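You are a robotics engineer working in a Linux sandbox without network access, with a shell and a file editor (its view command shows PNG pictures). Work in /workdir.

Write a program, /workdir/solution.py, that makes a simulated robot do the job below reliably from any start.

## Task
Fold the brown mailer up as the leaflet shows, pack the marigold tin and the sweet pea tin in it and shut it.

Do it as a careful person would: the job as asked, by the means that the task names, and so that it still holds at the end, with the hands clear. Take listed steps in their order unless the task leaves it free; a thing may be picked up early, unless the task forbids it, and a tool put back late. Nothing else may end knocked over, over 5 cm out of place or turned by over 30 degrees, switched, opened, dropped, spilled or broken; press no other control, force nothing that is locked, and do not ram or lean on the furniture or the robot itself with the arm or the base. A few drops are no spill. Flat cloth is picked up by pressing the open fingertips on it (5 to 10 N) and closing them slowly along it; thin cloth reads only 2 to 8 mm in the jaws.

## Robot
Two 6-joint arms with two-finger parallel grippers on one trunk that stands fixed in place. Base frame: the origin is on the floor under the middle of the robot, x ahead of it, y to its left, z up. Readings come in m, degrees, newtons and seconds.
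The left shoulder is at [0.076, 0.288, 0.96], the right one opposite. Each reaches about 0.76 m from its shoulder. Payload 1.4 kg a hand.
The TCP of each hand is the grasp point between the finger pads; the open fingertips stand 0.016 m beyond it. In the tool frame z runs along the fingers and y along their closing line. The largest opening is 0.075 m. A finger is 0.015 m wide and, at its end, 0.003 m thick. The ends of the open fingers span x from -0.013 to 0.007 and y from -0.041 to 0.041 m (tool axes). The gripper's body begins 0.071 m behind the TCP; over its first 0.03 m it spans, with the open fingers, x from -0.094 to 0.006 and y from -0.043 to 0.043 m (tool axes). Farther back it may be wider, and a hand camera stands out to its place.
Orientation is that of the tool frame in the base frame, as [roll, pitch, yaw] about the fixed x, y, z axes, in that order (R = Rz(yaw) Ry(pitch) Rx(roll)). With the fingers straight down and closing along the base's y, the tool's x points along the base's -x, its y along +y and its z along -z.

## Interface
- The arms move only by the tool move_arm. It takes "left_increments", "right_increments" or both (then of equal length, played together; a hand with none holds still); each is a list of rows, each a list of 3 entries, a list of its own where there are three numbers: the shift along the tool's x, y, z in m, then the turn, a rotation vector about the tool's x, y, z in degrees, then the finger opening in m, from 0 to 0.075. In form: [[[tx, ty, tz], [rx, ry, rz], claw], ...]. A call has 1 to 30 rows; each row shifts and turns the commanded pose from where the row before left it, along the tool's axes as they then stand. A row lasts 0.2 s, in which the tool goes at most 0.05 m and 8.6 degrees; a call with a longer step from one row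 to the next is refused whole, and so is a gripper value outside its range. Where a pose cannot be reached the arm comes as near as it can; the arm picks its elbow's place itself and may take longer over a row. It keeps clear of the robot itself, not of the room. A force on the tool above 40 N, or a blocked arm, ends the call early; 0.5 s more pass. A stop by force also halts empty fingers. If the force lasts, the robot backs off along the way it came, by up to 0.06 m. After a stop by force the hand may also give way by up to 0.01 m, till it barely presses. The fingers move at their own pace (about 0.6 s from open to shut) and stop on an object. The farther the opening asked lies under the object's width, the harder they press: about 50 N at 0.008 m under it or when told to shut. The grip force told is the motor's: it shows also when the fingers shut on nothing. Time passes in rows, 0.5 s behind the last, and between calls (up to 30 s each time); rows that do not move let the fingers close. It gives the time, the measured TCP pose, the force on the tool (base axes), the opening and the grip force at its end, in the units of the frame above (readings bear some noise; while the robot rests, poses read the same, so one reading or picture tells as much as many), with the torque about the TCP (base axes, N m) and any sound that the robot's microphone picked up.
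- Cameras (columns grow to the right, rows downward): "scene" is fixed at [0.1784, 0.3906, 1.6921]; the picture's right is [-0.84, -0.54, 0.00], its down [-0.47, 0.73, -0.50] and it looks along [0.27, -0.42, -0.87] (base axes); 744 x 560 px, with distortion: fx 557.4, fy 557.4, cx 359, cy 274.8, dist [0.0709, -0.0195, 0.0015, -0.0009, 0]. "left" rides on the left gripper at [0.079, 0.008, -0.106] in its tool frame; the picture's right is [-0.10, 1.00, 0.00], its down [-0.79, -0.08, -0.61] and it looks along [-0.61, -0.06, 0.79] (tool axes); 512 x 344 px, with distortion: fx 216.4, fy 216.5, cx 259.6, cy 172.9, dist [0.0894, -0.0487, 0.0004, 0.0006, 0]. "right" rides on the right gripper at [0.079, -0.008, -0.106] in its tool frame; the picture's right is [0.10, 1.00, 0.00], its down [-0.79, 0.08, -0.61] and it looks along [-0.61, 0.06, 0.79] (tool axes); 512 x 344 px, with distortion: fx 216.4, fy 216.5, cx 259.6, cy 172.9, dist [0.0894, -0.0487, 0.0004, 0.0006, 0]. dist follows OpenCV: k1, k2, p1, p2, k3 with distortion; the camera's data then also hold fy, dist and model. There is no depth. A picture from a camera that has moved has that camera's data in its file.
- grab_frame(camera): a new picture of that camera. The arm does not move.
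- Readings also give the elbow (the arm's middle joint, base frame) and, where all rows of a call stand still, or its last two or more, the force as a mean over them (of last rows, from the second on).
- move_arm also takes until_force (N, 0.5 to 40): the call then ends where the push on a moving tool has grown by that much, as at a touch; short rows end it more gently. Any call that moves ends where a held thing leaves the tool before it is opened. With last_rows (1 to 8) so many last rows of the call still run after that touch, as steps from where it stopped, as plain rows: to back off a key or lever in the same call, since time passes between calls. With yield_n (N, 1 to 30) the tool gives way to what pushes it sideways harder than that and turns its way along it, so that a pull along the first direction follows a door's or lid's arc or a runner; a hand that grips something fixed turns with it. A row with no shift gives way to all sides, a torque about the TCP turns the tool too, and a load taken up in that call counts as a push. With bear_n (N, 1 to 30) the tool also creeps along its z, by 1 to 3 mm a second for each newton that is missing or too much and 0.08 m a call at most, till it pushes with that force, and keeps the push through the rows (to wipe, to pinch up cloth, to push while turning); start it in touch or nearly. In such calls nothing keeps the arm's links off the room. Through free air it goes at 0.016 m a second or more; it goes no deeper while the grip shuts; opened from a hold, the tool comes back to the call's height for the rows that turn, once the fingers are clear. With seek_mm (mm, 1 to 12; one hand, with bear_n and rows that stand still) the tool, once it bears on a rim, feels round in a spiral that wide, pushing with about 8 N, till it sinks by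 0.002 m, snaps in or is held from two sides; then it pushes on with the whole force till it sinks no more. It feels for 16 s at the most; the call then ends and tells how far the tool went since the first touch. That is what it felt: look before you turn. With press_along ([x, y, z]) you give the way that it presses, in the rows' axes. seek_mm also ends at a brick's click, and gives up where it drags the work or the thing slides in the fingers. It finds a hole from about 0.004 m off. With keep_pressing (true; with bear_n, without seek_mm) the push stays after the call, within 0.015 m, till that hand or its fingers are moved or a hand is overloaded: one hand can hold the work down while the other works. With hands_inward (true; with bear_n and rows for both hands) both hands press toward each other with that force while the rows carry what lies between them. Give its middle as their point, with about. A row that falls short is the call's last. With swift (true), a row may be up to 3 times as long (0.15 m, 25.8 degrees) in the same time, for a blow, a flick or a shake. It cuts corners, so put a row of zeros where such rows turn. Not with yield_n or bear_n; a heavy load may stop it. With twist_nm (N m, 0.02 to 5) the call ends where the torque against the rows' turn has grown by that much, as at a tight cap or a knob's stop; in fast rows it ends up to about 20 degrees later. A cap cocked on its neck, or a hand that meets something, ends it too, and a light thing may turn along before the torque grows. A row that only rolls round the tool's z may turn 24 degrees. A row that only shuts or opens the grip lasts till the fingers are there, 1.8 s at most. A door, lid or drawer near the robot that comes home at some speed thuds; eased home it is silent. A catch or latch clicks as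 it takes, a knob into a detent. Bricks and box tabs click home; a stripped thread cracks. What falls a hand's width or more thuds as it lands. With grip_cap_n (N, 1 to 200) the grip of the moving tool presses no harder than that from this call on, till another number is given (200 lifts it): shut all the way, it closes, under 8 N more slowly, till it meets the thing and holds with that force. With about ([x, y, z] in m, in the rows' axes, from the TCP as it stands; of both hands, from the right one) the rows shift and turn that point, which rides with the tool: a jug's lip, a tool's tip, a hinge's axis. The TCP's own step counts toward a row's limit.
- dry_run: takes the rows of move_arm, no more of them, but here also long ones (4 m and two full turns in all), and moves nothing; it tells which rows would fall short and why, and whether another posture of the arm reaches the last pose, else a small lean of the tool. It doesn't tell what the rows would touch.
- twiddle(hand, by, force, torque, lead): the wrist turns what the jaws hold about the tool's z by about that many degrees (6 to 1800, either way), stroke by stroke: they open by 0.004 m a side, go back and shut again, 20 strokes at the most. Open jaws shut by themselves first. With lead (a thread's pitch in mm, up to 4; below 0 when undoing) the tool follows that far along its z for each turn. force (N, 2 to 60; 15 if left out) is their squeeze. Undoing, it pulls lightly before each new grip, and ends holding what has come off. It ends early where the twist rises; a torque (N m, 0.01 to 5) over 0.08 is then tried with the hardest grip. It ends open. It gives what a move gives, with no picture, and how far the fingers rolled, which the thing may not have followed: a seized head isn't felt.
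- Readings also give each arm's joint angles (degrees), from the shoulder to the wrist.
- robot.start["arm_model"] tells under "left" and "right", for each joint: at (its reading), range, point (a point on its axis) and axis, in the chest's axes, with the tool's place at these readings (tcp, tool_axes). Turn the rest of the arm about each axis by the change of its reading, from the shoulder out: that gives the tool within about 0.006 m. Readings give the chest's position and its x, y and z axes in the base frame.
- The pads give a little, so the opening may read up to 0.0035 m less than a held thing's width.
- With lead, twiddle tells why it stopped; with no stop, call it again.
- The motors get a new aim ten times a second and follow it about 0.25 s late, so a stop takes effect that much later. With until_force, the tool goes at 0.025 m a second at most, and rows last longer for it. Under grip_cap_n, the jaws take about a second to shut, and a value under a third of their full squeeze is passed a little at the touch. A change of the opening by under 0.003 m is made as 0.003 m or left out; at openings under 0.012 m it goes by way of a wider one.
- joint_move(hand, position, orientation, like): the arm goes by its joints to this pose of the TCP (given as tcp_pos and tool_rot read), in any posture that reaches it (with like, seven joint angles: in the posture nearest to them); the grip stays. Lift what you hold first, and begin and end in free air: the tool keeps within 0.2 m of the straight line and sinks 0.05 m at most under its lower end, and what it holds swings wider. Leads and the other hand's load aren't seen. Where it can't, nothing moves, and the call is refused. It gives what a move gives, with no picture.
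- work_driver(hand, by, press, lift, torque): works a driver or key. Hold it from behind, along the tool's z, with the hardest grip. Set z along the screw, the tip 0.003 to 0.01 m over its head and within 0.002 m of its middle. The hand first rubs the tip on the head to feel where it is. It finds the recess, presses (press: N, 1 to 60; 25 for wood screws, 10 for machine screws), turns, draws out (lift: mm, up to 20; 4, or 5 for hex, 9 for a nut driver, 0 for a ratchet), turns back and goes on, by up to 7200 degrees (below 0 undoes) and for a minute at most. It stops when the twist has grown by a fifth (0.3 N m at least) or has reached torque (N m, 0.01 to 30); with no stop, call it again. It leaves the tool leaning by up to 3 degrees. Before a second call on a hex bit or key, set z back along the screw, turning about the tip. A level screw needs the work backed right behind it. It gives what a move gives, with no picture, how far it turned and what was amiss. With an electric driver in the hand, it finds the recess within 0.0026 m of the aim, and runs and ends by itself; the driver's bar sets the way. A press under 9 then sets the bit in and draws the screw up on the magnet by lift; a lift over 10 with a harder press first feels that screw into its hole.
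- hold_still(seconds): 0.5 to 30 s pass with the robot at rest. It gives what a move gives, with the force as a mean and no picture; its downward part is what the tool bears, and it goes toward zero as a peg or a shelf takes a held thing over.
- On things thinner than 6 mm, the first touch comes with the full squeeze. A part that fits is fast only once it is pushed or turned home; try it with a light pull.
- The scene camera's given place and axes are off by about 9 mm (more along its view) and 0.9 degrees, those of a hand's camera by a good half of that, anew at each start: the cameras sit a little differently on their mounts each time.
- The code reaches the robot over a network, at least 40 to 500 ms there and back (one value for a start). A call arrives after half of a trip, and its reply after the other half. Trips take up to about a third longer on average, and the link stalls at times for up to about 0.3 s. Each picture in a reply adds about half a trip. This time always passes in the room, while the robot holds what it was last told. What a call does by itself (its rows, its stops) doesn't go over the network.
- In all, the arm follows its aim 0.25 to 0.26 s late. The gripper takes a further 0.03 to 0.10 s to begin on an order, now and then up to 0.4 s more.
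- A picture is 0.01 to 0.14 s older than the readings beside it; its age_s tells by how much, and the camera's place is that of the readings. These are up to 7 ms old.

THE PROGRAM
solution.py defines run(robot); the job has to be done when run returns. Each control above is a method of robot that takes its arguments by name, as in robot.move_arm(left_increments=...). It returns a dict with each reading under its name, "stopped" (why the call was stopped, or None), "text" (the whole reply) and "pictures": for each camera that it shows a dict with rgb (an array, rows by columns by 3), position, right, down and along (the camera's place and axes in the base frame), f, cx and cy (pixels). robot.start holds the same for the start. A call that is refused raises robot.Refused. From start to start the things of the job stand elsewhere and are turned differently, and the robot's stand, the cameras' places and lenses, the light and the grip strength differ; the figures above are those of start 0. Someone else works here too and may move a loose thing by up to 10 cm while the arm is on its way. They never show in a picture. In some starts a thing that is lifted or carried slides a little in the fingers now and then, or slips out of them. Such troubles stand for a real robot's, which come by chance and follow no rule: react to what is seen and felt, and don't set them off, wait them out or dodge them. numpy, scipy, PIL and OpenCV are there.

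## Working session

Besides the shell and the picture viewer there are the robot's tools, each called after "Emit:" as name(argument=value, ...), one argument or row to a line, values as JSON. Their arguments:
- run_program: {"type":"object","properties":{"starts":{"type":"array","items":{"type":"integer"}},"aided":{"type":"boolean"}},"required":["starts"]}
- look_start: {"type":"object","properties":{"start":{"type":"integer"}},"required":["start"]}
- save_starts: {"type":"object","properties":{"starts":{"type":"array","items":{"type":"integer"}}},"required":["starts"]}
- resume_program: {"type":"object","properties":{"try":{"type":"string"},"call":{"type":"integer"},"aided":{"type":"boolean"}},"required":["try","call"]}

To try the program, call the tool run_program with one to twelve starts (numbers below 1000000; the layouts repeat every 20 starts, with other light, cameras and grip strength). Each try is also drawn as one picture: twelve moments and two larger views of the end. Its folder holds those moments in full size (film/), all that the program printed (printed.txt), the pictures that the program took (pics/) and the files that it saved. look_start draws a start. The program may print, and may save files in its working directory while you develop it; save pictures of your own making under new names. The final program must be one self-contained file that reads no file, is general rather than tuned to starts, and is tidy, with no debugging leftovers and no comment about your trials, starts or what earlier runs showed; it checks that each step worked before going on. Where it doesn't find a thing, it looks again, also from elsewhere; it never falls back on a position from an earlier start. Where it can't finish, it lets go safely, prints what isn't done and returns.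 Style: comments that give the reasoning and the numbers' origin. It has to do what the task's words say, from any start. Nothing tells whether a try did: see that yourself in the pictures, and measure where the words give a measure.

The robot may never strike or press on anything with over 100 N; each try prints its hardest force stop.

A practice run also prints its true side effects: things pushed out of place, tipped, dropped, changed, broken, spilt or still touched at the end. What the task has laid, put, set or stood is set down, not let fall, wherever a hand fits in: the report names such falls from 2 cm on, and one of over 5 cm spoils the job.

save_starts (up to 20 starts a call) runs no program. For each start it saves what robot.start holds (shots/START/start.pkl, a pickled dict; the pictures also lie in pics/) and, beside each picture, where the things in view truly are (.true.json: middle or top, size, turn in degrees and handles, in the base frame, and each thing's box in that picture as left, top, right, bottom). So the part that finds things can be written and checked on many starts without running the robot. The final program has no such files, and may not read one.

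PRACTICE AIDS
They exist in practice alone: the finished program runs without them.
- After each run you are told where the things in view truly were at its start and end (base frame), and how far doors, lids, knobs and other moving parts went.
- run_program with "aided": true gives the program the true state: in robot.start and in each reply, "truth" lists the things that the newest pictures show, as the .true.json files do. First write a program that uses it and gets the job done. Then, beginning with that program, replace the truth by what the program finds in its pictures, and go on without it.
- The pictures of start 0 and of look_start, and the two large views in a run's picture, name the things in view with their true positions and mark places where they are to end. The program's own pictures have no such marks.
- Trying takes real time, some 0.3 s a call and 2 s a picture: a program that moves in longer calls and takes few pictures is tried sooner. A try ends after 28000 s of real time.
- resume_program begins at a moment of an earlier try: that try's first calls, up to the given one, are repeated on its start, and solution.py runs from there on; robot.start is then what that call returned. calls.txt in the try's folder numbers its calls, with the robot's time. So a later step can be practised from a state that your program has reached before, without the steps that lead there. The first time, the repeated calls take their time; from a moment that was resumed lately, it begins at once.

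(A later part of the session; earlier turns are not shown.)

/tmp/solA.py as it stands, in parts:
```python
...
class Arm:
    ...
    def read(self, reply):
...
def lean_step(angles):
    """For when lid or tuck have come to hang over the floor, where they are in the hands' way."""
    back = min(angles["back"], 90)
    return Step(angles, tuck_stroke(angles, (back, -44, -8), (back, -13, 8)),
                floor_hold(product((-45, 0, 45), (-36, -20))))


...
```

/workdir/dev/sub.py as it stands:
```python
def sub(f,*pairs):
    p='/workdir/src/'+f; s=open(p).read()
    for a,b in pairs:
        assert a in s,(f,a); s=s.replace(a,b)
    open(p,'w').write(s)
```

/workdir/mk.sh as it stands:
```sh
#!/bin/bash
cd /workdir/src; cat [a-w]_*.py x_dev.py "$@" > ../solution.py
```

View /workdir/runs/100_start120/film.png

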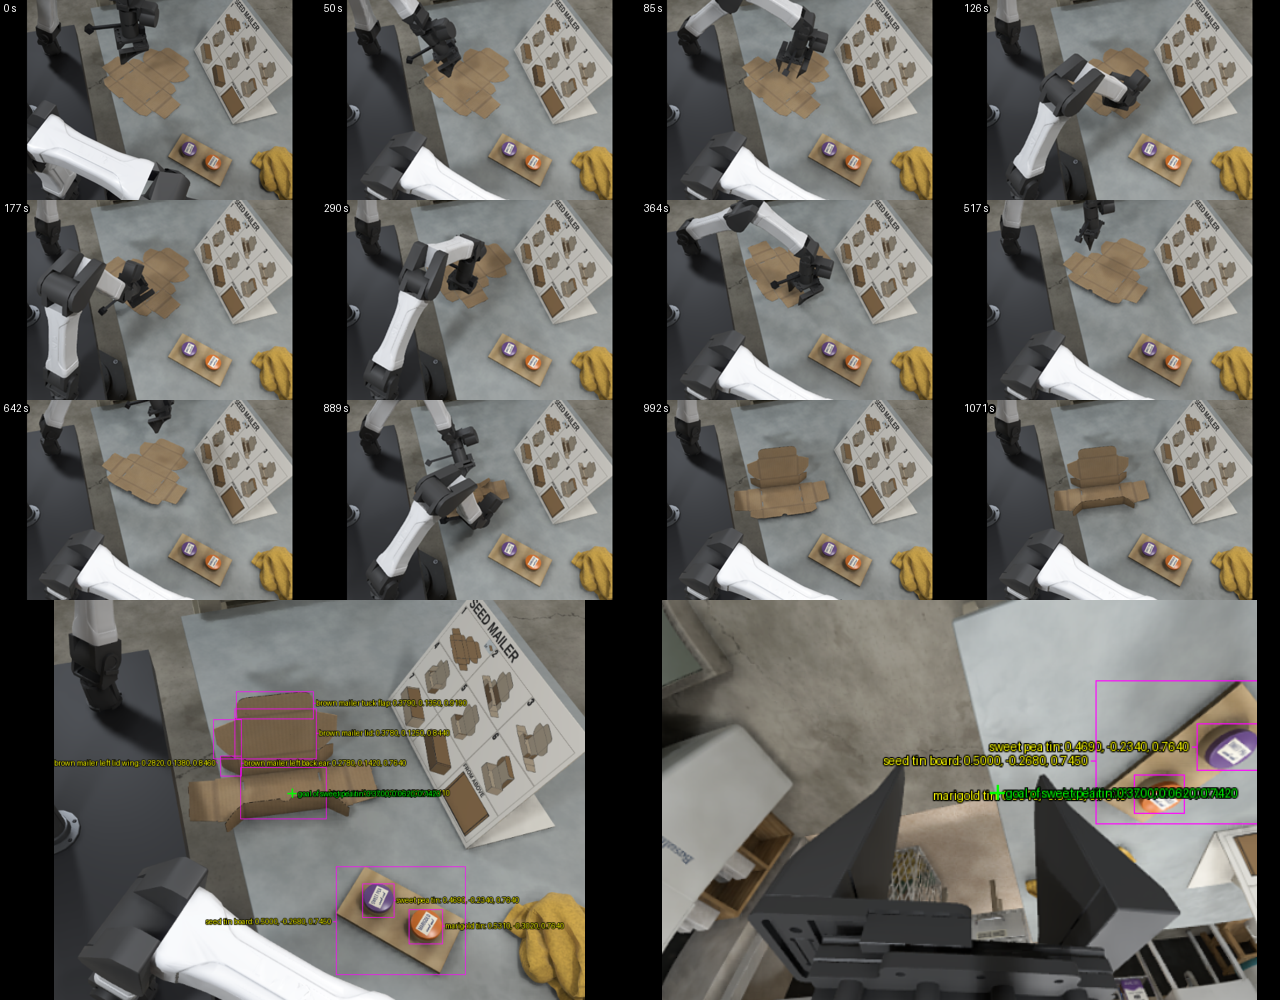

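```bash
cd /workdir; cat > /tmp/e4.py <<'E'
exec(open('/workdir/dev/sub.py').read())
sub('i_steps.py',
('''    """For when lid or tuck have come to hang over the floor, where they are in the hands' way."""''',
'''    """For when lid or tuck have come to hang over the floor, where they are in the hands' way.
    The back wall is aimed 10 degrees inward, as it would otherwise give in place of the lid."""'''),
('(back, -44, -8), (back, -13, 8)','(back + 10, -52, -5), (back + 5, -15, 8)'))
E
cd src; python3 /tmp/e4.py; cd ..; ./mk.sh z1.py; cp solution.py /tmp/solA.py; rm -rf /tmp/src101; cp -r src /tmp/src101; timeout 560 ./mockall.sh /tmp/solA.py 1 2; cat /tmp/mockall.txt; df -h /workdir | tail -1
```

```text
DONE 540 calls, cpu 208 again: {} help 0  mock 2 sim 1394 s, 512 calls, 28 pics, cpu 212 s 

DONE 623 calls, cpu 276 again: {} help 0  mock 1 sim 1637 s, 595 calls, 28 pics, cpu 280 s 

/dev/vda        252G  6.5G   75G   8% /
```

Emit:
run_program(
  starts=[130,131,132,133,135,136,139,140,143,144,148,157],
)

```text
start 130: the program ran to its end; ended at 2886 s after 1054 calls; force stops 0; side effects: none; picture: runs/101_start130/film.png
truly, at the start (base frame, m): brown mailer middle [0.247, 0.114, 0.741], turned -80.0 degrees; marigold tin middle [0.261, -0.211, 0.764], turned -71.0 degrees; brown mailer inside top [0.251, 0.115, 0.742], turned -80.0 degrees; sweet pea tin middle [0.346, -0.175, 0.764], turned -63.0 degrees; brown mailer back wall middle [0.326, 0.127, 0.741], turned to -0.0 degrees (shut 90.0, open 0.0); brown mailer right back ear middle [0.342, 0.022, 0.741], turned to 0.0 degrees (shut 90.0, open 0.0); brown mailer lid middle [0.403, 0.14, 0.741], turned to -0.0 degrees (shut 90.0, open 0.0); brown mailer right outer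 wall middle [0.266, 0.004, 0.741], turned to -0.0 degrees (shut 90.0, open 0.0); brown mailer right lid wing middle [0.421, 0.045, 0.741], turned to 0.0 degrees (shut 90.0, open 0.0); seed tin board middle [0.303, -0.193, 0.745], turned -67.0 degrees; brown mailer left back ear middle [0.306, 0.232, 0.741], turned to 0.0 degrees (shut 90.0, open 0.0); brown mailer right wall top middle [0.271, -0.024, 0.741], turned to 0.0 degrees (shut 90.0, open 0.0); brown mailer right inner wall middle [0.275, -0.052, 0.741], turned to 0.0 degrees (shut 90.0, open 0.0); brown mailer front wall middle [0.169, 0.101, 0.741], turned to 0.0 degrees (shut 90.0, open 0.0); brown mailer left lid wing middle [0.389, 0.236, 0.741], turned to 0.0 degrees (shut 90.0, open 0.0); brown mailer left outer wall middle [0.228, 0.224, 0.741], turned to -0.0 degrees (shut 90.0, open 0.0)
truly, at the end (base frame, m): brown mailer middle [0.319, -0.026, 0.741], turned 31.0 degrees; new plum jam jar middle [0.53, 0.78, 0.896], turned -10.0 degrees; yellow t-shirt middle [0.61, -0.406, 0.768], its own corners (two of the hem, then the upper outer ends) [[0.547, -0.388, 0.742], [0.575, -0.475, 0.742], [0.606, -0.502, 0.741], [0.566, -0.324, 0.741]], the middle of its top edge [0.71, -0.427, 0.742], 20% lying open; seed tin board middle [0.303, -0.193, 0.745], turned -67.0 degrees; new apple sauce jar middle [0.63, 0.78, 0.896], turned -10.0 degrees
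truly, parts that move: brown mailer back wall turns from 90 (shut) to 0 (open) degrees: -0 at the start, -0 to 163.6 on the way, 90.8 at the end; brown mailer right back ear turns from 90 (shut) to 0 (open) degrees: 0 at the start, -76 to 158.3 on the way, 89.5 at the end; brown mailer lid turns from 90 (shut) to 0 (open) degrees: -0 at the start, -48 to 91.5 on the way, 91.5 at the end; brown mailer right outer wall turns from 90 (shut) to 0 (open) degrees: -0 at the start, -0.1 to 90.5 on the way, 89.5 at the end; brown mailer right lid wing turns from 90 (shut) to 0 (open) degrees: 0 at the start, 0 to 172 on the way, 97.6 at the end; brown mailer left back ear turns from 90 (shut) to 0 (open) degrees: 0 at the start, -76 to 168.5 on the way, 89.5 at the end; brown mailer right wall top turns from 90 (shut) to 0 (open) degrees: 0 at the start, 0 to 102.8 on the way, 88.1 at the end; brown mailer right inner wall turns from 90 (shut) to 0 (open) degrees: 0 at the start, -0.5 to 105.8 on the way, 91.6 at the end
DONE 1054 calls, cpu 383 again: {'flw': 2, 'sl': 2} help 0

start 131: the program ran to its end; ended at 3572 s after 1366 calls; force stops 0; side effects: none; picture: runs/101_start131/film.png
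truly, at the start (base frame, m): brown mailer middle [0.338, 0.143, 0.741], turned -93.0 degrees; marigold tin middle [0.408, -0.251, 0.764], turned -54.0 degrees; brown mailer inside top [0.342, 0.143, 0.742], turned -93.0 degrees; sweet pea tin middle [0.478, -0.191, 0.764], turned -45.0 degrees; brown mailer front wall middle [0.259, 0.147, 0.741], turned to 0.0 degrees (shut 90.0, open 0.0); seed tin board middle [0.443, -0.221, 0.745], turned -49.0 degrees; brown mailer right outer wall middle [0.333, 0.031, 0.741], turned to -0.0 degrees (shut 90.0, open 0.0); brown mailer right front ear middle [0.255, 0.04, 0.741], turned to -0.0 degrees (shut 90.0, open 0.0); brown mailer back wall middle [0.417, 0.139, 0.741], turned to -0.0 degrees (shut 90.0, open 0.0); brown mailer left outer wall middle [0.343, 0.255, 0.741], turned to -0.0 degrees (shut 90.0, open 0.0); brown mailer left front ear middle [0.265, 0.253, 0.741], turned to -0.0 degrees (shut 90.0, open 0.0); brown mailer right wall top middle [0.331, 0.003, 0.741], turned to 0.0 degrees (shut 90.0, open 0.0); brown mailer right inner wall middle [0.33, -0.025, 0.741], turned to 0.0 degrees (shut 90.0, open 0.0); brown mailer right back ear middle [0.411, 0.033, 0.741], turned to 0.0 degrees (shut 90.0, open 0.0); brown mailer left wall top middle [0.345, 0.283, 0.741], turned to 0.0 degrees (shut 90.0, open 0.0); brown mailer left back ear middle [0.421, 0.246, 0.741], turned to 0.0 degrees (shut 90.0, open 0.0)
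truly, at the end (base frame, m): seed tin board middle [0.443, -0.221, 0.745], turned -49.0 degrees; brown mailer right wall top middle [0.288, 0.113, 0.793], turned to 87.8 degrees (shut 90.0, open 0.0); brown mailer right outer wall middle [0.286, 0.115, 0.767], turned to 89.5 degrees (shut 90.0, open 0.0)
truly, parts that move: brown mailer front wall turns from 90 (shut) to 0 (open) degrees: 0 at the start, 0 to 159.9 on the way, 89 at the end; brown mailer right outer wall turns from 90 (shut) to 0 (open) degrees: -0 at the start, -0.1 to 90.5 on the way, 89.5 at the end; brown mailer right front ear turns from 90 (shut) to 0 (open) degrees: -0 at the start, -62.2 to 163.3 on the way, 89.5 at the end; brown mailer back wall turns from 90 (shut) to 0 (open) degrees: -0 at the start, -0.1 to 163.1 on the way, 91.5 at the end; brown mailer left outer wall turns from 90 (shut) to 0 (open) degrees: -0 at the start, -0.1 to 90.5 on the way, 89.5 at the end; brown mailer left front ear turns from 90 (shut) to 0 (open) degrees: -0 at the start, -62.2 to 162.5 on the way, 89.5 at the end; brown mailer right wall top turns from 90 (shut) to 0 (open) degrees: 0 at the start, 0 to 102.9 on the way, 87.8 at the end; brown mailer right inner wall turns from 90 (shut) to 0 (open) degrees: 0 at the start, -0.3 to 107.8 on the way, 91.8 at the end
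DONE 1366 calls, cpu 514 again: {'pff': 2, 'rfw': 5, 'flw': 5, 'frw': 3} help 0

start 132: the program ran to its end; ended at 2655 s after 1006 calls; force stops 0; side effects: none; picture: runs/101_start132/film.png
truly, at the start (base frame, m): brown mailer middle [0.324, -0.018, 0.741], turned -109.0 degrees; marigold tin middle [0.374, -0.239, 0.764], turned -141.0 degrees; brown mailer inside top [0.328, -0.019, 0.742], turned -109.0 degrees; sweet pea tin middle [0.437, -0.306, 0.764], turned -133.0 degrees; brown mailer front wall middle [0.249, 0.008, 0.741], turned to 0.0 degrees (shut 90.0, open 0.0); seed tin board middle [0.406, -0.272, 0.745], turned -137.0 degrees; brown mailer right front ear middle [0.215, -0.093, 0.741], turned to -0.0 degrees (shut 90.0, open 0.0); brown mailer left front ear middle [0.286, 0.108, 0.741], turned to -0.0 degrees (shut 90.0, open 0.0); brown mailer right outer wall middle [0.287, -0.124, 0.741], turned to -0.0 degrees (shut 90.0, open 0.0); brown mailer left outer wall middle [0.361, 0.088, 0.741], turned to -0.0 degrees (shut 90.0, open 0.0); brown mailer back wall middle [0.399, -0.044, 0.741], turned to -0.0 degrees (shut 90.0, open 0.0); brown mailer right wall top middle [0.277, -0.15, 0.741], turned to 0.0 degrees (shut 90.0, open 0.0); brown mailer right inner wall middle [0.268, -0.177, 0.741], turned to 0.0 degrees (shut 90.0, open 0.0); brown mailer left wall top middle [0.37, 0.114, 0.741], turned to 0.0 degrees (shut 90.0, open 0.0); brown mailer right back ear middle [0.362, -0.144, 0.741], turned to 0.0 degrees (shut 90.0, open 0.0); brown mailer right lid wing middle [0.443, -0.162, 0.741], turned to 0.0 degrees (shut 90.0, open 0.0)
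truly, at the end (base frame, m): seed tin board middle [0.406, -0.272, 0.745], turned -137.0 degrees; yellow t-shirt middle [0.66, -0.456, 0.768], its own corners (two of the hem, then the upper outer ends) [[0.597, -0.438, 0.742], [0.625, -0.525, 0.742], [0.656, -0.552, 0.741], [0.616, -0.374, 0.741]], the middle of its top edge [0.759, -0.477, 0.742], 20% lying open; brown mailer right wall top middle [0.287, 0.12, 0.793], turned to 87.9 degrees (shut 90.0, open 0.0); brown mailer right outer wall middle [0.285, 0.121, 0.767], turned to 89.5 degrees (shut 90.0, open 0.0)
truly, parts that move: brown mailer front wall turns from 90 (shut) to 0 (open) degrees: 0 at the start, 0 to 163.6 on the way, 89.3 at the end; brown mailer right front ear turns from 90 (shut) to 0 (open) degrees: -0 at the start, -75 to 162.5 on the way, 89.5 at the end; brown mailer left front ear turns from 90 (shut) to 0 (open) degrees: -0 at the start, -75 to 166.5 on the way, 89.5 at the end; brown mailer right outer wall turns from 90 (shut) to 0 (open) degrees: -0 at the start, -0.1 to 90.5 on the way, 89.5 at the end; brown mailer left outer wall turns from 90 (shut) to 0 (open) degrees: -0 at the start, -0.1 to 90.5 on the way, 89.5 at the end; brown mailer back wall turns from 90 (shut) to 0 (open) degrees: -0 at the start, -0.1 to 162.6 on the way, 91.1 at the end; brown mailer right wall top turns from 90 (shut) to 0 (open) degrees: 0 at the start, 0 to 103.4 on the way, 87.9 at the end; brown mailer right inner wall turns from 90 (shut) to 0 (open) degrees: 0 at the start, -0.4 to 107.6 on the way, 92.1 at the end
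DONE 1006 calls, cpu 371 again: {'plif': 2, 'sbw': 2, 'flw': 2} help 0

start 133: the program ran to its end; ended at 3073 s after 1122 calls; force stops 0; side effects: none; picture: runs/101_start133/film.png
truly, at the start (base frame, m): brown mailer middle [0.329, 0.071, 0.741], turned -116.0 degrees; marigold tin middle [0.344, -0.22, 0.764], turned -47.0 degrees; brown mailer inside top [0.332, 0.069, 0.742], turned -116.0 degrees; sweet pea tin middle [0.407, -0.153, 0.766], turned -39.0 degrees; brown mailer left front ear middle [0.306, 0.201, 0.741], turned to 0.0 degrees (shut 90.0, open 0.0); brown mailer front wall middle [0.258, 0.106, 0.741], turned to 0.0 degrees (shut 90.0, open 0.0); brown mailer left outer wall middle [0.378, 0.171, 0.741], turned to 0.0 degrees (shut 90.0, open 0.0); brown mailer left wall top middle [0.391, 0.197, 0.741], turned to 0.0 degrees (shut 90.0, open 0.0); seed tin board middle [0.375, -0.187, 0.747], turned -43.0 degrees; brown mailer left inner wall middle [0.403, 0.221, 0.741], turned to 0.0 degrees (shut 90.0, open 0.0); brown mailer left back ear middle [0.446, 0.132, 0.741], turned to 0.0 degrees (shut 90.0, open 0.0); brown mailer back wall middle [0.4, 0.035, 0.741], turned to 0.0 degrees (shut 90.0, open 0.0); brown mailer right front ear middle [0.212, 0.009, 0.741], turned to -0.0 degrees (shut 90.0, open 0.0); brown mailer right outer wall middle [0.279, -0.03, 0.741], turned to -0.0 degrees (shut 90.0, open 0.0); brown mailer right inner wall middle [0.254, -0.08, 0.741], turned to -0.0 degrees (shut 90.0, open 0.0); brown mailer right back ear middle [0.351, -0.059, 0.741], turned to 0.0 degrees (shut 90.0, open 0.0)
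truly, at the end (base frame, m): brown mailer middle [0.334, 0.096, 0.741], turned -105.0 degrees; marigold tin middle [0.343, 0.133, 0.755], turned -68.0 degrees; brown mailer left wall top middle [0.356, 0.177, 0.793], turned to 87.3 degrees (shut 90.0, open 0.0); brown mailer left lid wing middle [0.351, 0.169, 0.808], turned to 97.5 degrees (shut 90.0, open 0.0); brown mailer left outer wall middle [0.357, 0.179, 0.767], turned to 89.5 degrees (shut 90.0, open 0.0); seed tin board middle [0.386, -0.191, 0.745], turned -51.0 degrees; brown mailer tuck flap middle [0.28, 0.111, 0.847], turned to 46.5 degrees (shut 90.0, open 0.0); brown mailer lid middle [0.343, 0.093, 0.823], turned to 54.4 degrees (shut 90.0, open 0.0)
truly, parts that move: brown mailer left front ear turns from 90 (shut) to 0 (open) degrees: 0 at the start, -57.7 to 166.2 on the way, 89.5 at the end; brown mailer front wall turns from 90 (shut) to 0 (open) degrees: 0 at the start, 0 to 157.7 on the way, 90.8 at the end; brown mailer left outer wall turns from 90 (shut) to 0 (open) degrees: 0 at the start, -0.1 to 90.5 on the way, 89.5 at the end; brown mailer left wall top turns from 90 (shut) to 0 (open) degrees: 0 at the start, 0 to 102.9 on the way, 87.3 at the end; brown mailer left inner wall turns from 90 (shut) to 0 (open) degrees: 0 at the start, -0.6 to 107.9 on the way, 92.2 at the end; brown mailer left back ear turns from 90 (shut) to 0 (open) degrees: 0 at the start, -72.2 to 172 on the way, 89.5 at the end; brown mailer back wall turns from 90 (shut) to 0 (open) degrees: 0 at the start, -0.1 to 162.7 on the way, 91.3 at the end; brown mailer right front ear turns from 90 (shut) to 0 (open) degrees: -0 at the start, -57.7 to 164.7 on the way, 89.5 at the end
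STOP 8 attempts to shut the lid have failed 1122 calls, cpu 759 again: {'sbw': 2, 'flw': 2, 'sl': 8} help 0

start 135: the program ran to its end; ended at 2529 s after 837 calls; force stops 0; side effects: none; picture: runs/101_start135/film.png
truly, at the start (base frame, m): brown mailer middle [0.392, 0.082, 0.741], turned -122.0 degrees; marigold tin middle [0.423, -0.194, 0.764], turned -116.0 degrees; brown mailer inside top [0.395, 0.08, 0.742], turned -122.0 degrees; sweet pea tin middle [0.508, -0.228, 0.764], turned -108.0 degrees; brown mailer front wall middle [0.325, 0.125, 0.741], turned to 0.0 degrees (shut 90.0, open 0.0); brown mailer right front ear middle [0.269, 0.034, 0.741], turned to -0.0 degrees (shut 90.0, open 0.0); brown mailer right outer wall middle [0.332, -0.012, 0.741], turned to -0.0 degrees (shut 90.0, open 0.0); brown mailer left front ear middle [0.383, 0.214, 0.741], turned to -0.0 degrees (shut 90.0, open 0.0); brown mailer right wall top middle [0.317, -0.036, 0.741], turned to 0.0 degrees (shut 90.0, open 0.0); brown mailer left outer wall middle [0.452, 0.177, 0.741], turned to -0.0 degrees (shut 90.0, open 0.0); brown mailer back wall middle [0.459, 0.04, 0.741], turned to -0.0 degrees (shut 90.0, open 0.0); brown mailer right inner wall middle [0.302, -0.06, 0.741], turned to 0.0 degrees (shut 90.0, open 0.0); brown mailer right back ear middle [0.401, -0.049, 0.741], turned to 0.0 degrees (shut 90.0, open 0.0); brown mailer left wall top middle [0.467, 0.201, 0.741], turned to 0.0 degrees (shut 90.0, open 0.0); brown mailer left back ear middle [0.515, 0.131, 0.741], turned to 0.0 degrees (shut 90.0, open 0.0); brown mailer left inner wall middle [0.482, 0.224, 0.741], turned to 0.0 degrees (shut 90.0, open 0.0)
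truly, at the end (base frame, m): brown mailer middle [0.367, 0.133, 0.741], turned -64.0 degrees; marigold tin middle [0.423, -0.194, 0.764], turned -116.0 degrees; brown mailer inside top [0.371, 0.134, 0.742], turned -64.0 degrees; sweet pea tin middle [0.508, -0.228, 0.764], turned -108.0 degrees; brown mailer left lid wing middle [0.418, 0.264, 0.834], turned to 0.1 degrees (shut 90.0, open 0.0); brown mailer left inner wall middle [0.295, 0.284, 0.745], turned to 8.6 degrees (shut 90.0, open 0.0); brown mailer left wall top middle [0.306, 0.259, 0.741], turned to 0.2 degrees (shut 90.0, open 0.0); brown mailer left back ear middle [0.368, 0.226, 0.772], turned to 88.2 degrees (shut 90.0, open 0.0); brown mailer left outer wall middle [0.319, 0.234, 0.741], turned to 0.2 degrees (shut 90.0, open 0.0); brown mailer tuck flap middle [0.492, 0.193, 0.898], turned to 13.9 degrees (shut 90.0, open 0.0); brown mailer left front ear middle [0.304, 0.195, 0.766], turned to 89.8 degrees (shut 90.0, open 0.0); brown mailer lid middle [0.459, 0.177, 0.833], turned to -12.4 degrees (shut 90.0, open 0.0); brown mailer back wall middle [0.424, 0.16, 0.765], turned to 68.5 degrees (shut 90.0, open 0.0); brown mailer front wall middle [0.319, 0.109, 0.767], turned to 89.4 degrees (shut 90.0, open 0.0); seed tin board middle [0.466, -0.211, 0.745], turned -112.0 degrees
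truly, parts that move: brown mailer front wall turns from 90 (shut) to 0 (open) degrees: 0 at the start, 0 to 163 on the way, 89.4 at the end; brown mailer right front ear turns from 90 (shut) to 0 (open) degrees: -0 at the start, -72.2 to 160.1 on the way, 84.4 at the end; brown mailer right outer wall turns from 90 (shut) to 0 (open) degrees: -0 at the start, -0.1 to 1 on the way, 0.7 at the end; brown mailer left front ear turns from 90 (shut) to 0 (open) degrees: -0 at the start, -72.2 to 166.3 on the way, 89.8 at the end; brown mailer right wall top turns from 90 (shut) to 0 (open) degrees: 0 at the start, 0 to 1.3 on the way, 0.3 at the end; brown mailer left outer wall turns from 90 (shut) to 0 (open) degrees: -0 at the start, -0.1 to 0.8 on the way, 0.2 at the end; brown mailer back wall turns from 90 (shut) to 0 (open) degrees: -0 at the start, -0.1 to 162 on the way, 68.5 at the end; brown mailer right inner wall turns from 90 (shut) to 0 (open) degrees: 0 at the start, -0.4 to 8.2 on the way, 8.2 at the end
STOP 8 attempts to square the back wall have failed 837 calls, cpu 370 again: {'prif': 2, 'rbw': 2, 'frbei': 2, 'sbw': 8} help 0

start 136: the program ran to its end; ended at 347 s after 111 calls; force stops 0; side effects: none; picture: runs/101_start136/film.png
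truly, at the start (base frame, m): brown mailer middle [0.371, 0.231, 0.741], turned -61.0 degrees; marigold tin middle [0.487, -0.13, 0.764], turned 95.0 degrees; brown mailer inside top [0.374, 0.233, 0.742], turned -61.0 degrees; sweet pea tin middle [0.396, -0.144, 0.764], turned 103.0 degrees; brown mailer front wall middle [0.301, 0.193, 0.741], turned to 0.0 degrees (shut 90.0, open 0.0); brown mailer right front ear middle [0.354, 0.1, 0.741], turned to -0.0 degrees (shut 90.0, open 0.0); brown mailer left front ear middle [0.251, 0.287, 0.741], turned to -0.0 degrees (shut 90.0, open 0.0); brown mailer right outer wall middle [0.425, 0.133, 0.741], turned to -0.0 degrees (shut 90.0, open 0.0); brown mailer left outer wall middle [0.317, 0.329, 0.741], turned to -0.0 degrees (shut 90.0, open 0.0); brown mailer right wall top middle [0.438, 0.109, 0.741], turned to 0.0 degrees (shut 90.0, open 0.0); brown mailer left wall top middle [0.303, 0.354, 0.741], turned to 0.0 degrees (shut 90.0, open 0.0); brown mailer back wall middle [0.44, 0.27, 0.741], turned to -0.0 degrees (shut 90.0, open 0.0); brown mailer right inner wall middle [0.452, 0.084, 0.741], turned to 0.0 degrees (shut 90.0, open 0.0); brown mailer left inner wall middle [0.289, 0.379, 0.741], turned to 0.0 degrees (shut 90.0, open 0.0); brown mailer right back ear middle [0.49, 0.176, 0.741], turned to 0.0 degrees (shut 90.0, open 0.0); brown mailer left back ear middle [0.387, 0.362, 0.741], turned to 0.0 degrees (shut 90.0, open 0.0)
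truly, at the end (base frame, m): brown mailer middle [0.371, 0.231, 0.741], turned -61.0 degrees; marigold tin middle [0.487, -0.13, 0.764], turned 95.0 degrees; brown mailer inside top [0.374, 0.233, 0.742], turned -61.0 degrees; sweet pea tin middle [0.396, -0.144, 0.764], turned 103.0 degrees; brown mailer left outer wall middle [0.317, 0.329, 0.741], turned to -0.0 degrees (shut 90.0, open 0.0); brown mailer left lid wing middle [0.464, 0.393, 0.741], turned to 0.0 degrees (shut 90.0, open 0.0); brown mailer left front ear middle [0.251, 0.287, 0.741], turned to -0.0 degrees (shut 90.0, open 0.0); brown mailer back wall middle [0.44, 0.27, 0.741], turned to -0.0 degrees (shut 90.0, open 0.0); brown mailer lid middle [0.509, 0.308, 0.741], turned to -0.0 degrees (shut 90.0, open 0.0); brown mailer tuck flap middle [0.575, 0.344, 0.741], turned to -0.0 degrees (shut 90.0, open 0.0); brown mailer front wall middle [0.301, 0.193, 0.741], turned to 0.0 degrees (shut 90.0, open 0.0)
truly, parts that move: brown mailer front wall turns from 90 (shut) to 0 (open) degrees: 0 at the start, 0 to 0 on the way, 0 at the end; brown mailer right front ear turns from 90 (shut) to 0 (open) degrees: -0 at the start, -0 to -0 on the way, -0 at the end; brown mailer left front ear turns from 90 (shut) to 0 (open) degrees: -0 at the start, -0 to -0 on the way, -0 at the end; brown mailer right outer wall turns from 90 (shut) to 0 (open) degrees: -0 at the start, -0 to -0 on the way, -0 at the end; brown mailer left outer wall turns from 90 (shut) to 0 (open) degrees: -0 at the start, -0 to -0 on the way, -0 at the end; brown mailer right wall top turns from 90 (shut) to 0 (open) degrees: 0 at the start, 0 to 0 on the way, 0 at the end; brown mailer left wall top turns from 90 (shut) to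 0 (open) degrees: 0 at the start, 0 to 0 on the way, 0 at the end; brown mailer back wall turns from 90 (shut) to 0 (open) degrees: -0 at the start, -0 to -0 on the way, -0 at the end
STOP the pictures of the flat mailer do not agree with each other 111 calls, cpu 19 again: {} help 0

start 139: the program ran to its end; ended at 4138 s after 1482 calls; force stops 0; side effects: none; picture: runs/101_start139/film.png
truly, at the start (base frame, m): brown mailer middle [0.475, 0.219, 0.741], turned -94.0 degrees; marigold tin middle [0.554, -0.193, 0.764], turned -7.0 degrees; brown mailer inside top [0.479, 0.218, 0.742], turned -94.0 degrees; sweet pea tin middle [0.559, -0.102, 0.764], turned 1.0 degrees; brown mailer left front ear middle [0.405, 0.331, 0.741], turned to -0.0 degrees (shut 90.0, open 0.0); brown mailer left inner wall middle [0.488, 0.386, 0.741], turned to 0.0 degrees (shut 90.0, open 0.0); brown mailer left wall top middle [0.485, 0.358, 0.741], turned to 0.0 degrees (shut 90.0, open 0.0); brown mailer left outer wall middle [0.483, 0.33, 0.741], turned to -0.0 degrees (shut 90.0, open 0.0); brown mailer front wall middle [0.396, 0.225, 0.741], turned to 0.0 degrees (shut 90.0, open 0.0); brown mailer left back ear middle [0.561, 0.319, 0.741], turned to 0.0 degrees (shut 90.0, open 0.0)
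truly, at the end (base frame, m): brown mailer middle [0.466, 0.076, 0.741], turned 177.0 degrees
truly, parts that move: brown mailer left front ear turns from 90 (shut) to 0 (open) degrees: -0 at the start, -28.6 to 172 on the way, 89.5 at the end; brown mailer left inner wall turns from 90 (shut) to 0 (open) degrees: 0 at the start, -0.3 to 102 on the way, 91.7 at the end; brown mailer left wall top turns from 90 (shut) to 0 (open) degrees: 0 at the start, 0 to 96.7 on the way, 87.5 at the end; brown mailer left outer wall turns from 90 (shut) to 0 (open) degrees: -0 at the start, -0.1 to 91.4 on the way, 89.5 at the end; brown mailer front wall turns from 90 (shut) to 0 (open) degrees: 0 at the start, 0 to 150.8 on the way, 89 at the end; brown mailer left back ear turns from 90 (shut) to 0 (open) degrees: 0 at the start, -26.3 to 165.3 on the way, 89.5 at the end; brown mailer back wall turns from 90 (shut) to 0 (open) degrees: -0 at the start, -0.2 to 149 on the way, 91.4 at the end; brown mailer right front ear turns from 90 (shut) to 0 (open) degrees: -0 at the start, -28.6 to 158.8 on the way, 89.5 at the end
DONE 1482 calls, cpu 569 again: {'plif': 2, 'pff': 2, 'rbw': 2, 'sbw': 4, 'sfw': 2, 'rrfi': 4, 'prsh': 3} help 0

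start 140: the program ran to its end; ended at 3030 s after 1009 calls; force stops 0; side effects: none; picture: runs/101_start140/film.png
truly, at the start (base frame, m): brown mailer middle [0.374, 0.116, 0.741], turned -60.0 degrees; marigold tin middle [0.531, -0.302, 0.764], turned 38.0 degrees; brown mailer inside top [0.378, 0.118, 0.742], turned -60.0 degrees; sweet pea tin middle [0.469, -0.234, 0.764], turned 47.0 degrees; brown mailer left inner wall middle [0.291, 0.262, 0.741], turned to 0.0 degrees (shut 90.0, open 0.0); brown mailer left wall top middle [0.304, 0.238, 0.741], turned to 0.0 degrees (shut 90.0, open 0.0); brown mailer left back ear middle [0.389, 0.247, 0.741], turned to 0.0 degrees (shut 90.0, open 0.0); brown mailer left outer wall middle [0.319, 0.213, 0.741], turned to -0.0 degrees (shut 90.0, open 0.0); brown mailer left lid wing middle [0.465, 0.279, 0.741], turned to 0.0 degrees (shut 90.0, open 0.0); brown mailer left front ear middle [0.254, 0.17, 0.741], turned to -0.0 degrees (shut 90.0, open 0.0); brown mailer back wall middle [0.443, 0.156, 0.741], turned to -0.0 degrees (shut 90.0, open 0.0); brown mailer lid middle [0.511, 0.195, 0.741], turned to -0.0 degrees (shut 90.0, open 0.0); seed tin board middle [0.5, -0.268, 0.745], turned 42.0 degrees; brown mailer tuck flap middle [0.576, 0.232, 0.741], turned to -0.0 degrees (shut 90.0, open 0.0); brown mailer front wall middle [0.306, 0.077, 0.741], turned to 0.0 degrees (shut 90.0, open 0.0)
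truly, at the end (base frame, m): seed tin board middle [0.5, -0.268, 0.745], turned 42.0 degrees
truly, parts that move: brown mailer left inner wall turns from 90 (shut) to 0 (open) degrees: 0 at the start, -0.5 to 105.2 on the way, 92.2 at the end; brown mailer left wall top turns from 90 (shut) to 0 (open) degrees: 0 at the start, 0 to 103.3 on the way, 87.3 at the end; brown mailer left back ear turns from 90 (shut) to 0 (open) degrees: 0 at the start, -76 to 168.1 on the way, 89.5 at the end; brown mailer left outer wall turns from 90 (shut) to 0 (open) degrees: -0 at the start, -0.1 to 90.5 on the way, 89.5 at the end; brown mailer left lid wing turns from 90 (shut) to 0 (open) degrees: 0 at the start, 0 to 172 on the way, 98.9 at the end; brown mailer left front ear turns from 90 (shut) to 0 (open) degrees: -0 at the start, -73.2 to 162.6 on the way, 89.5 at the end; brown mailer back wall turns from 90 (shut) to 0 (open) degrees: -0 at the start, -0 to 163.5 on the way, 90.8 at the end; brown mailer lid turns from 90 (shut) to 0 (open) degrees: -0 at the start, -53.6 to 91.5 on the way, 91.4 at the end
DONE 1009 calls, cpu 364 again: {'frw': 3} help 0

start 143: the program ran to its end; ended at 2746 s after 1043 calls; force stops 0; side effects: none; picture: runs/101_start143/film.png
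truly, at the start (base frame, m): brown mailer middle [0.391, 0.16, 0.741], turned -121.0 degrees; marigold tin middle [0.411, -0.24, 0.764], turned -61.0 degrees; brown mailer inside top [0.394, 0.158, 0.742], turned -121.0 degrees; sweet pea tin middle [0.488, -0.19, 0.764], turned -53.0 degrees; brown mailer right front ear middle [0.269, 0.109, 0.741], turned to -0.0 degrees (shut 90.0, open 0.0); brown mailer right outer wall middle [0.333, 0.064, 0.741], turned to -0.0 degrees (shut 90.0, open 0.0); brown mailer front wall middle [0.323, 0.201, 0.741], turned to 0.0 degrees (shut 90.0, open 0.0); brown mailer right wall top middle [0.318, 0.04, 0.741], turned to 0.0 degrees (shut 90.0, open 0.0); brown mailer right inner wall middle [0.304, 0.016, 0.741], turned to 0.0 degrees (shut 90.0, open 0.0); brown mailer right back ear middle [0.402, 0.029, 0.741], turned to 0.0 degrees (shut 90.0, open 0.0); brown mailer back wall middle [0.459, 0.119, 0.741], turned to -0.0 degrees (shut 90.0, open 0.0); brown mailer left front ear middle [0.379, 0.292, 0.741], turned to -0.0 degrees (shut 90.0, open 0.0); brown mailer left outer wall middle [0.448, 0.256, 0.741], turned to -0.0 degrees (shut 90.0, open 0.0); brown mailer right lid wing middle [0.478, -0.005, 0.741], turned to 0.0 degrees (shut 90.0, open 0.0); brown mailer left wall top middle [0.463, 0.28, 0.741], turned to 0.0 degrees (shut 90.0, open 0.0); brown mailer left back ear middle [0.512, 0.211, 0.741], turned to 0.0 degrees (shut 90.0, open 0.0)
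truly, at the end (base frame, m): seed tin board middle [0.449, -0.215, 0.745], turned -57.0 degrees; brown mailer right wall top middle [0.37, 0.138, 0.793], turned to 87.8 degrees (shut 90.0, open 0.0); brown mailer right outer wall middle [0.37, 0.14, 0.767], turned to 89.5 degrees (shut 90.0, open 0.0); brown mailer right inner wall middle [0.369, 0.136, 0.768], turned to 92.1 degrees (shut 90.0, open 0.0); brown mailer right lid wing middle [0.368, 0.129, 0.772], turned to 99.0 degrees (shut 90.0, open 0.0)
truly, parts that move: brown mailer right front ear turns from 90 (shut) to 0 (open) degrees: -0 at the start, -74.2 to 158.3 on the way, 89.5 at the end; brown mailer right outer wall turns from 90 (shut) to 0 (open) degrees: -0 at the start, -0.1 to 90.5 on the way, 89.5 at the end; brown mailer front wall turns from 90 (shut) to 0 (open) degrees: 0 at the start, 0 to 163.7 on the way, 89.4 at the end; brown mailer right wall top turns from 90 (shut) to 0 (open) degrees: 0 at the start, 0 to 103.1 on the way, 87.8 at the end; brown mailer right inner wall turns from 90 (shut) to 0 (open) degrees: 0 at the start, -0.6 to 98 on the way, 92.1 at the end; brown mailer right back ear turns from 90 (shut) to 0 (open) degrees: 0 at the start, -58.3 to 157.6 on the way, 89.5 at the end; brown mailer back wall turns from 90 (shut) to 0 (open) degrees: -0 at the start, -0 to 158.7 on the way, 90.9 at the end; brown mailer left front ear turns from 90 (shut) to 0 (open) degrees: -0 at the start, -74.2 to 161.5 on the way, 89.5 at the end
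DONE 1043 calls, cpu 400 again: {'plif': 2, 'prif': 2, 'sbw': 2, 'flw': 2, 'pspt': 2} help 0

start 144: the program ran to its end; ended at 3771 s after 1257 calls; force stops 0; side effects: none; picture: runs/101_start144/film.png
truly, at the start (base frame, m): brown mailer middle [0.36, 0.143, 0.741], turned -116.0 degrees; marigold tin middle [0.485, -0.129, 0.764], turned 65.0 degrees; brown mailer inside top [0.363, 0.141, 0.742], turned -116.0 degrees; sweet pea tin middle [0.399, -0.095, 0.764], turned 73.0 degrees; brown mailer front wall middle [0.289, 0.178, 0.741], turned to 0.0 degrees (shut 90.0, open 0.0); brown mailer left outer wall middle [0.409, 0.243, 0.741], turned to -0.0 degrees (shut 90.0, open 0.0); brown mailer left front ear middle [0.337, 0.273, 0.741], turned to -0.0 degrees (shut 90.0, open 0.0); brown mailer back wall middle [0.431, 0.108, 0.741], turned to -0.0 degrees (shut 90.0, open 0.0); brown mailer left wall top middle [0.422, 0.269, 0.741], turned to 0.0 degrees (shut 90.0, open 0.0); brown mailer left back ear middle [0.477, 0.204, 0.741], turned to 0.0 degrees (shut 90.0, open 0.0); brown mailer left inner wall middle [0.434, 0.294, 0.741], turned to 0.0 degrees (shut 90.0, open 0.0); brown mailer right front ear middle [0.242, 0.082, 0.741], turned to -0.0 degrees (shut 90.0, open 0.0); brown mailer right outer wall middle [0.31, 0.043, 0.741], turned to -0.0 degrees (shut 90.0, open 0.0); brown mailer right wall top middle [0.297, 0.017, 0.741], turned to 0.0 degrees (shut 90.0, open 0.0); brown mailer right back ear middle [0.382, 0.013, 0.741], turned to 0.0 degrees (shut 90.0, open 0.0); brown mailer lid middle [0.501, 0.073, 0.741], turned to -0.0 degrees (shut 90.0, open 0.0)
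truly, at the end (base frame, m): brown mailer middle [0.371, 0.062, 0.741], turned 148.0 degrees; brown mailer right front ear middle [0.316, 0.132, 0.766], turned to 89.5 degrees (shut 90.0, open 0.0)
truly, parts that move: brown mailer front wall turns from 90 (shut) to 0 (open) degrees: 0 at the start, 0 to 161.5 on the way, 89.6 at the end; brown mailer left outer wall turns from 90 (shut) to 0 (open) degrees: -0 at the start, -0.1 to 90.5 on the way, 89.5 at the end; brown mailer left front ear turns from 90 (shut) to 0 (open) degrees: -0 at the start, -67.6 to 172 on the way, 89.5 at the end; brown mailer back wall turns from 90 (shut) to 0 (open) degrees: -0 at the start, -0.1 to 163.2 on the way, 90.9 at the end; brown mailer left wall top turns from 90 (shut) to 0 (open) degrees: 0 at the start, -0.5 to 102.9 on the way, 87.8 at the end; brown mailer left back ear turns from 90 (shut) to 0 (open) degrees: 0 at the start, -73.6 to 162.7 on the way, 89.5 at the end; brown mailer left inner wall turns from 90 (shut) to 0 (open) degrees: 0 at the start, -0.5 to 104.4 on the way, 91.8 at the end; brown mailer right front ear turns from 90 (shut) to 0 (open) degrees: -0 at the start, -67.6 to 156.4 on the way, 89.5 at the end
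DONE 1257 calls, cpu 447 again: {'pff': 2, 'rbw': 2, 'flw': 2, 'frw': 2} help 0

start 148: the program ran to its end; ended at 3643 s after 1382 calls; force stops 1, the hardest at 40 N; side effects: none; picture: runs/101_start148/film.png
truly, at the start (base frame, m): brown mailer middle [0.313, 0.146, 0.741], turned -103.0 degrees; marigold tin middle [0.413, -0.23, 0.764], turned -54.0 degrees; brown mailer inside top [0.316, 0.146, 0.742], turned -103.0 degrees; sweet pea tin middle [0.484, -0.171, 0.764], turned -46.0 degrees; brown mailer right front ear middle [0.213, 0.06, 0.741], turned to -0.0 degrees (shut 90.0, open 0.0); brown mailer right outer wall middle [0.288, 0.037, 0.741], turned to -0.0 degrees (shut 90.0, open 0.0); brown mailer front wall middle [0.235, 0.164, 0.741], turned to 0.0 degrees (shut 90.0, open 0.0); brown mailer right wall top middle [0.282, 0.01, 0.741], turned to 0.0 degrees (shut 90.0, open 0.0); brown mailer right inner wall middle [0.275, -0.018, 0.741], turned to 0.0 degrees (shut 90.0, open 0.0); brown mailer right back ear middle [0.365, 0.025, 0.741], turned to 0.0 degrees (shut 90.0, open 0.0); brown mailer back wall middle [0.39, 0.129, 0.741], turned to -0.0 degrees (shut 90.0, open 0.0); brown mailer left front ear middle [0.26, 0.268, 0.741], turned to -0.0 degrees (shut 90.0, open 0.0); brown mailer left outer wall middle [0.337, 0.256, 0.741], turned to -0.0 degrees (shut 90.0, open 0.0); brown mailer left wall top middle [0.344, 0.283, 0.741], turned to 0.0 degrees (shut 90.0, open 0.0); brown mailer left back ear middle [0.412, 0.233, 0.741], turned to 0.0 degrees (shut 90.0, open 0.0); brown mailer right lid wing middle [0.447, 0.017, 0.741], turned to 0.0 degrees (shut 90.0, open 0.0)
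truly, at the end (base frame, m): brown mailer right wall top middle [0.292, 0.138, 0.793], turned to 87.6 degrees (shut 90.0, open 0.0); brown mailer right outer wall middle [0.29, 0.14, 0.767], turned to 89.5 degrees (shut 90.0, open 0.0); brown mailer right lid wing middle [0.298, 0.132, 0.772], turned to 97.3 degrees (shut 90.0, open 0.0); seed tin board middle [0.449, -0.2, 0.745], turned -50.0 degrees; brown mailer front wall middle [0.388, 0.113, 0.767], turned to 89.4 degrees (shut 90.0, open 0.0); brown mailer tuck flap middle [0.386, 0.111, 0.766], turned to 88.1 degrees (shut 90.0, open 0.0)
truly, parts that move: brown mailer right front ear turns from 90 (shut) to 0 (open) degrees: -0 at the start, -69.3 to 160.2 on the way, 89.5 at the end; brown mailer right outer wall turns from 90 (shut) to 0 (open) degrees: -0 at the start, -0 to 90.5 on the way, 89.5 at the end; brown mailer front wall turns from 90 (shut) to 0 (open) degrees: 0 at the start, 0 to 162.6 on the way, 89.4 at the end; brown mailer right wall top turns from 90 (shut) to 0 (open) degrees: 0 at the start, -0.6 to 100 on the way, 87.6 at the end; brown mailer right inner wall turns from 90 (shut) to 0 (open) degrees: 0 at the start, 0 to 97.1 on the way, 91.6 at the end; brown mailer right back ear turns from 90 (shut) to 0 (open) degrees: 0 at the start, -73.5 to 158.9 on the way, 89.5 at the end; brown mailer back wall turns from 90 (shut) to 0 (open) degrees: -0 at the start, -1.1 to 163.2 on the way, 90.8 at the end; brown mailer left front ear turns from 90 (shut) to 0 (open) degrees: -0 at the start, -69.3 to 164.7 on the way, 89.5 at the end
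DONE 1382 calls, cpu 587 again: {'prif': 2, 'pff': 2, 'ptf': 2, 'frbei': 2, 'sbw': 2, 'flw': 5, 'frw': 5} help 0

start 157: the program ran to its end; ended at 3342 s after 1125 calls; force stops 0; side effects: none; picture: runs/101_start157/film.png
truly, at the start (base frame, m): brown mailer middle [0.356, 0.076, 0.741], turned -77.0 degrees; marigold tin middle [0.4, -0.254, 0.764], turned -82.0 degrees; brown mailer inside top [0.36, 0.076, 0.742], turned -77.0 degrees; sweet pea tin middle [0.49, -0.235, 0.764], turned -74.0 degrees; brown mailer front wall middle [0.279, 0.058, 0.741], turned to 0.0 degrees (shut 90.0, open 0.0); brown mailer left front ear middle [0.256, 0.162, 0.741], turned to -0.0 degrees (shut 90.0, open 0.0); brown mailer left outer wall middle [0.331, 0.185, 0.741], turned to -0.0 degrees (shut 90.0, open 0.0); brown mailer right front ear middle [0.304, -0.046, 0.741], turned to -0.0 degrees (shut 90.0, open 0.0); brown mailer left wall top middle [0.324, 0.212, 0.741], turned to 0.0 degrees (shut 90.0, open 0.0); brown mailer right outer wall middle [0.381, -0.034, 0.741], turned to -0.0 degrees (shut 90.0, open 0.0); brown mailer left inner wall middle [0.318, 0.239, 0.741], turned to 0.0 degrees (shut 90.0, open 0.0); brown mailer back wall middle [0.434, 0.094, 0.741], turned to -0.0 degrees (shut 90.0, open 0.0); brown mailer right wall top middle [0.388, -0.061, 0.741], turned to 0.0 degrees (shut 90.0, open 0.0); brown mailer left back ear middle [0.408, 0.197, 0.741], turned to 0.0 degrees (shut 90.0, open 0.0); brown mailer right inner wall middle [0.394, -0.088, 0.741], turned to 0.0 degrees (shut 90.0, open 0.0); brown mailer right back ear middle [0.456, -0.011, 0.741], turned to 0.0 degrees (shut 90.0, open 0.0)
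truly, at the end (base frame, m): seed tin board middle [0.445, -0.244, 0.745], turned -78.0 degrees; brown mailer right wall top middle [0.37, 0.151, 0.793], turned to 87.9 degrees (shut 90.0, open 0.0); brown mailer right outer wall middle [0.37, 0.153, 0.767], turned to 89.5 degrees (shut 90.0, open 0.0); brown mailer right inner wall middle [0.369, 0.149, 0.768], turned to 91.9 degrees (shut 90.0, open 0.0); brown mailer right lid wing middle [0.368, 0.142, 0.772], turned to 99.1 degrees (shut 90.0, open 0.0)
truly, parts that move: brown mailer front wall turns from 90 (shut) to 0 (open) degrees: 0 at the start, 0 to 163 on the way, 89.5 at the end; brown mailer left front ear turns from 90 (shut) to 0 (open) degrees: -0 at the start, -73.6 to 163.7 on the way, 89.5 at the end; brown mailer left outer wall turns from 90 (shut) to 0 (open) degrees: -0 at the start, -0.1 to 90.5 on the way, 89.5 at the end; brown mailer right front ear turns from 90 (shut) to 0 (open) degrees: -0 at the start, -73.6 to 161.4 on the way, 89.5 at the end; brown mailer left wall top turns from 90 (shut) to 0 (open) degrees: 0 at the start, -0.8 to 100.4 on the way, 89.7 at the end; brown mailer right outer wall turns from 90 (shut) to 0 (open) degrees: -0 at the start, -0.1 to 90.5 on the way, 89.5 at the end; brown mailer left inner wall turns from 90 (shut) to 0 (open) degrees: 0 at the start, -0.3 to 125.6 on the way, 90.1 at the end; brown mailer back wall turns from 90 (shut) to 0 (open) degrees: -0 at the start, -0 to 162 on the way, 91 at the end
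DONE 1125 calls, cpu 435 again: {'plif': 2, 'prif': 2, 'ptf': 2, 'sbw': 2, 'rlfi': 3, 'flw': 2} help 0
```

```bash
cd /workdir; for s in 133 135 136; do echo == $s; cut -c1-240 runs/101_start$s/story.txt | tail -17; cat runs/101_start$s/out.txt | cut -c1-150 | uniq -c| head; done
```

```text
== 133
634 rrfi ;to 400,90,-90 ;l 0 ;64 0.81 ;r 18 ;[click, click] ;67 0.84 rfe=96 ro=88 rt=64 ri=90
683 flw ;l 60 ;70 0.65 l=2 t=23 rfe=90 rt=90 lw=20 slid24
710 flw ;to 300,90,-105 ;r 20 ;72 0.78 t=11 ;l 50 ;75 0.79 lw=100
755 frw ;to 325,90,-90 ;r 0~12 ;77 0.78 ;r 55~12 ;80 0.81 rw=99
798 bt ;l 40 ;83 0.77 l=-27 t=52
826 pmt ;r 27 ;tin 350,-214 ;tin 347,-217 ;tin -49,8 ;86 0.76
867 pspt ;r 9 ;tin 417,-158 ;tin 416,-158 ;tin 25,-2 ;89 0.79
907 ll ;l 30 ;91 0.87 l=30
920 sl ;l 10 ;94 0.84 l=52 t=43
946 sl ;l 30 ;97 0.83
972 sl ;to 300,90,-120 ;l 10 ;100 0.84
999 sl ;to 325,30,-105 ;l 30 ;103 0.86
1022 sl ;to 325,30,-105 ;l 30 ;106 0.86
1048 sl ;to 325,90,-120 ;l 30 ;109 0.87
1072 sl ;to 325,90,-120 ;l 10 ;112 0.84
1096 sl ;to 325,60,-120 ;l 10 ;115 0.86
STOP 8 attempts to shut the lid have failed
== 135
233 rbw ;r 10 ;18 0.84* b=38 slid70
278 rbw ;to 400,30,15 ;l 0 ;20 0.84 b=33 slid16 ;to 400,30,15 ;l 0 ;22 0.79 slid17 ;to 400,30,15 ;l 0 ;24 0.77 slid21 ;to 400,30,15 ;l 24 ;aim 25 0.85/105 10 ;27 0.85 slid30 ;to 400,30,15 ;l 0 ;30 0.84 slid15 ;to 400,30,15 ;l 12 ;33 0.78 sl
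412 rfw ;to 475,90,-60 ;l 40 ;38 0.89 ;r 10 ;41 0.86 f=89 t=20 rfe=-36 lfe=-36
455 flbei ;l 5 ;44 0.85 b=83 lbe=89
479 flfei ;to 400,150,-105 ;l 0 ;46 0.87 t=14 ;l 0 ;49 0.88 f=83 lfe=91
521 frbei ;r 5 ;aim 51 0.75/217 9 ;52 0.81 b=52 t=1 rbe=62 rw=-10 lw=-10
544 frbei ;r 10 ;55 0.91 b=44 t=13 rbe=81 rw=1 lw=0
567 frfei ;to 400,180,120 ;l 0 ;57 0.88 f=89 ;l 0 ;60 0.88 f=75 rfe=85
603 sbw ;to 375,30,-120 ;l 0 ;62 0.89 f=90 b=50 rw=-4 ;l 36 ;64 0.88 b=69
633 sbw ;l 36 ;66 0.86 rw=1
648 sbw ;to 375,30,-120 ;l 0 ;68 0.83 ;l 40 ;70 0.82
678 sbw ;to 375,90,-105 ;l 0 ;72 0.85 ;l 40 ;74 0.82
712 sbw ;to 425,150,-105 ;l 0 ;76 0.85 ;l 40 ;78 0.86
743 sbw ;to 375,180,-90 ;l 0 ;80 0.89 ;l 40 ;82 0.87
774 sbw ;to 425,120,-75 ;l 0 ;84 0.87 ;l 40 ;86 0.86
805 sbw ;to 375,150,-60 ;l 0 ;88 0.85 ;l 40 ;90 0.88
STOP 8 attempts to square the back wall have failed
== 136

STOP the pictures of the flat mailer do not agree with each other
      3 Looking again: the pictures of the flat mailer do not agree with each other.
```

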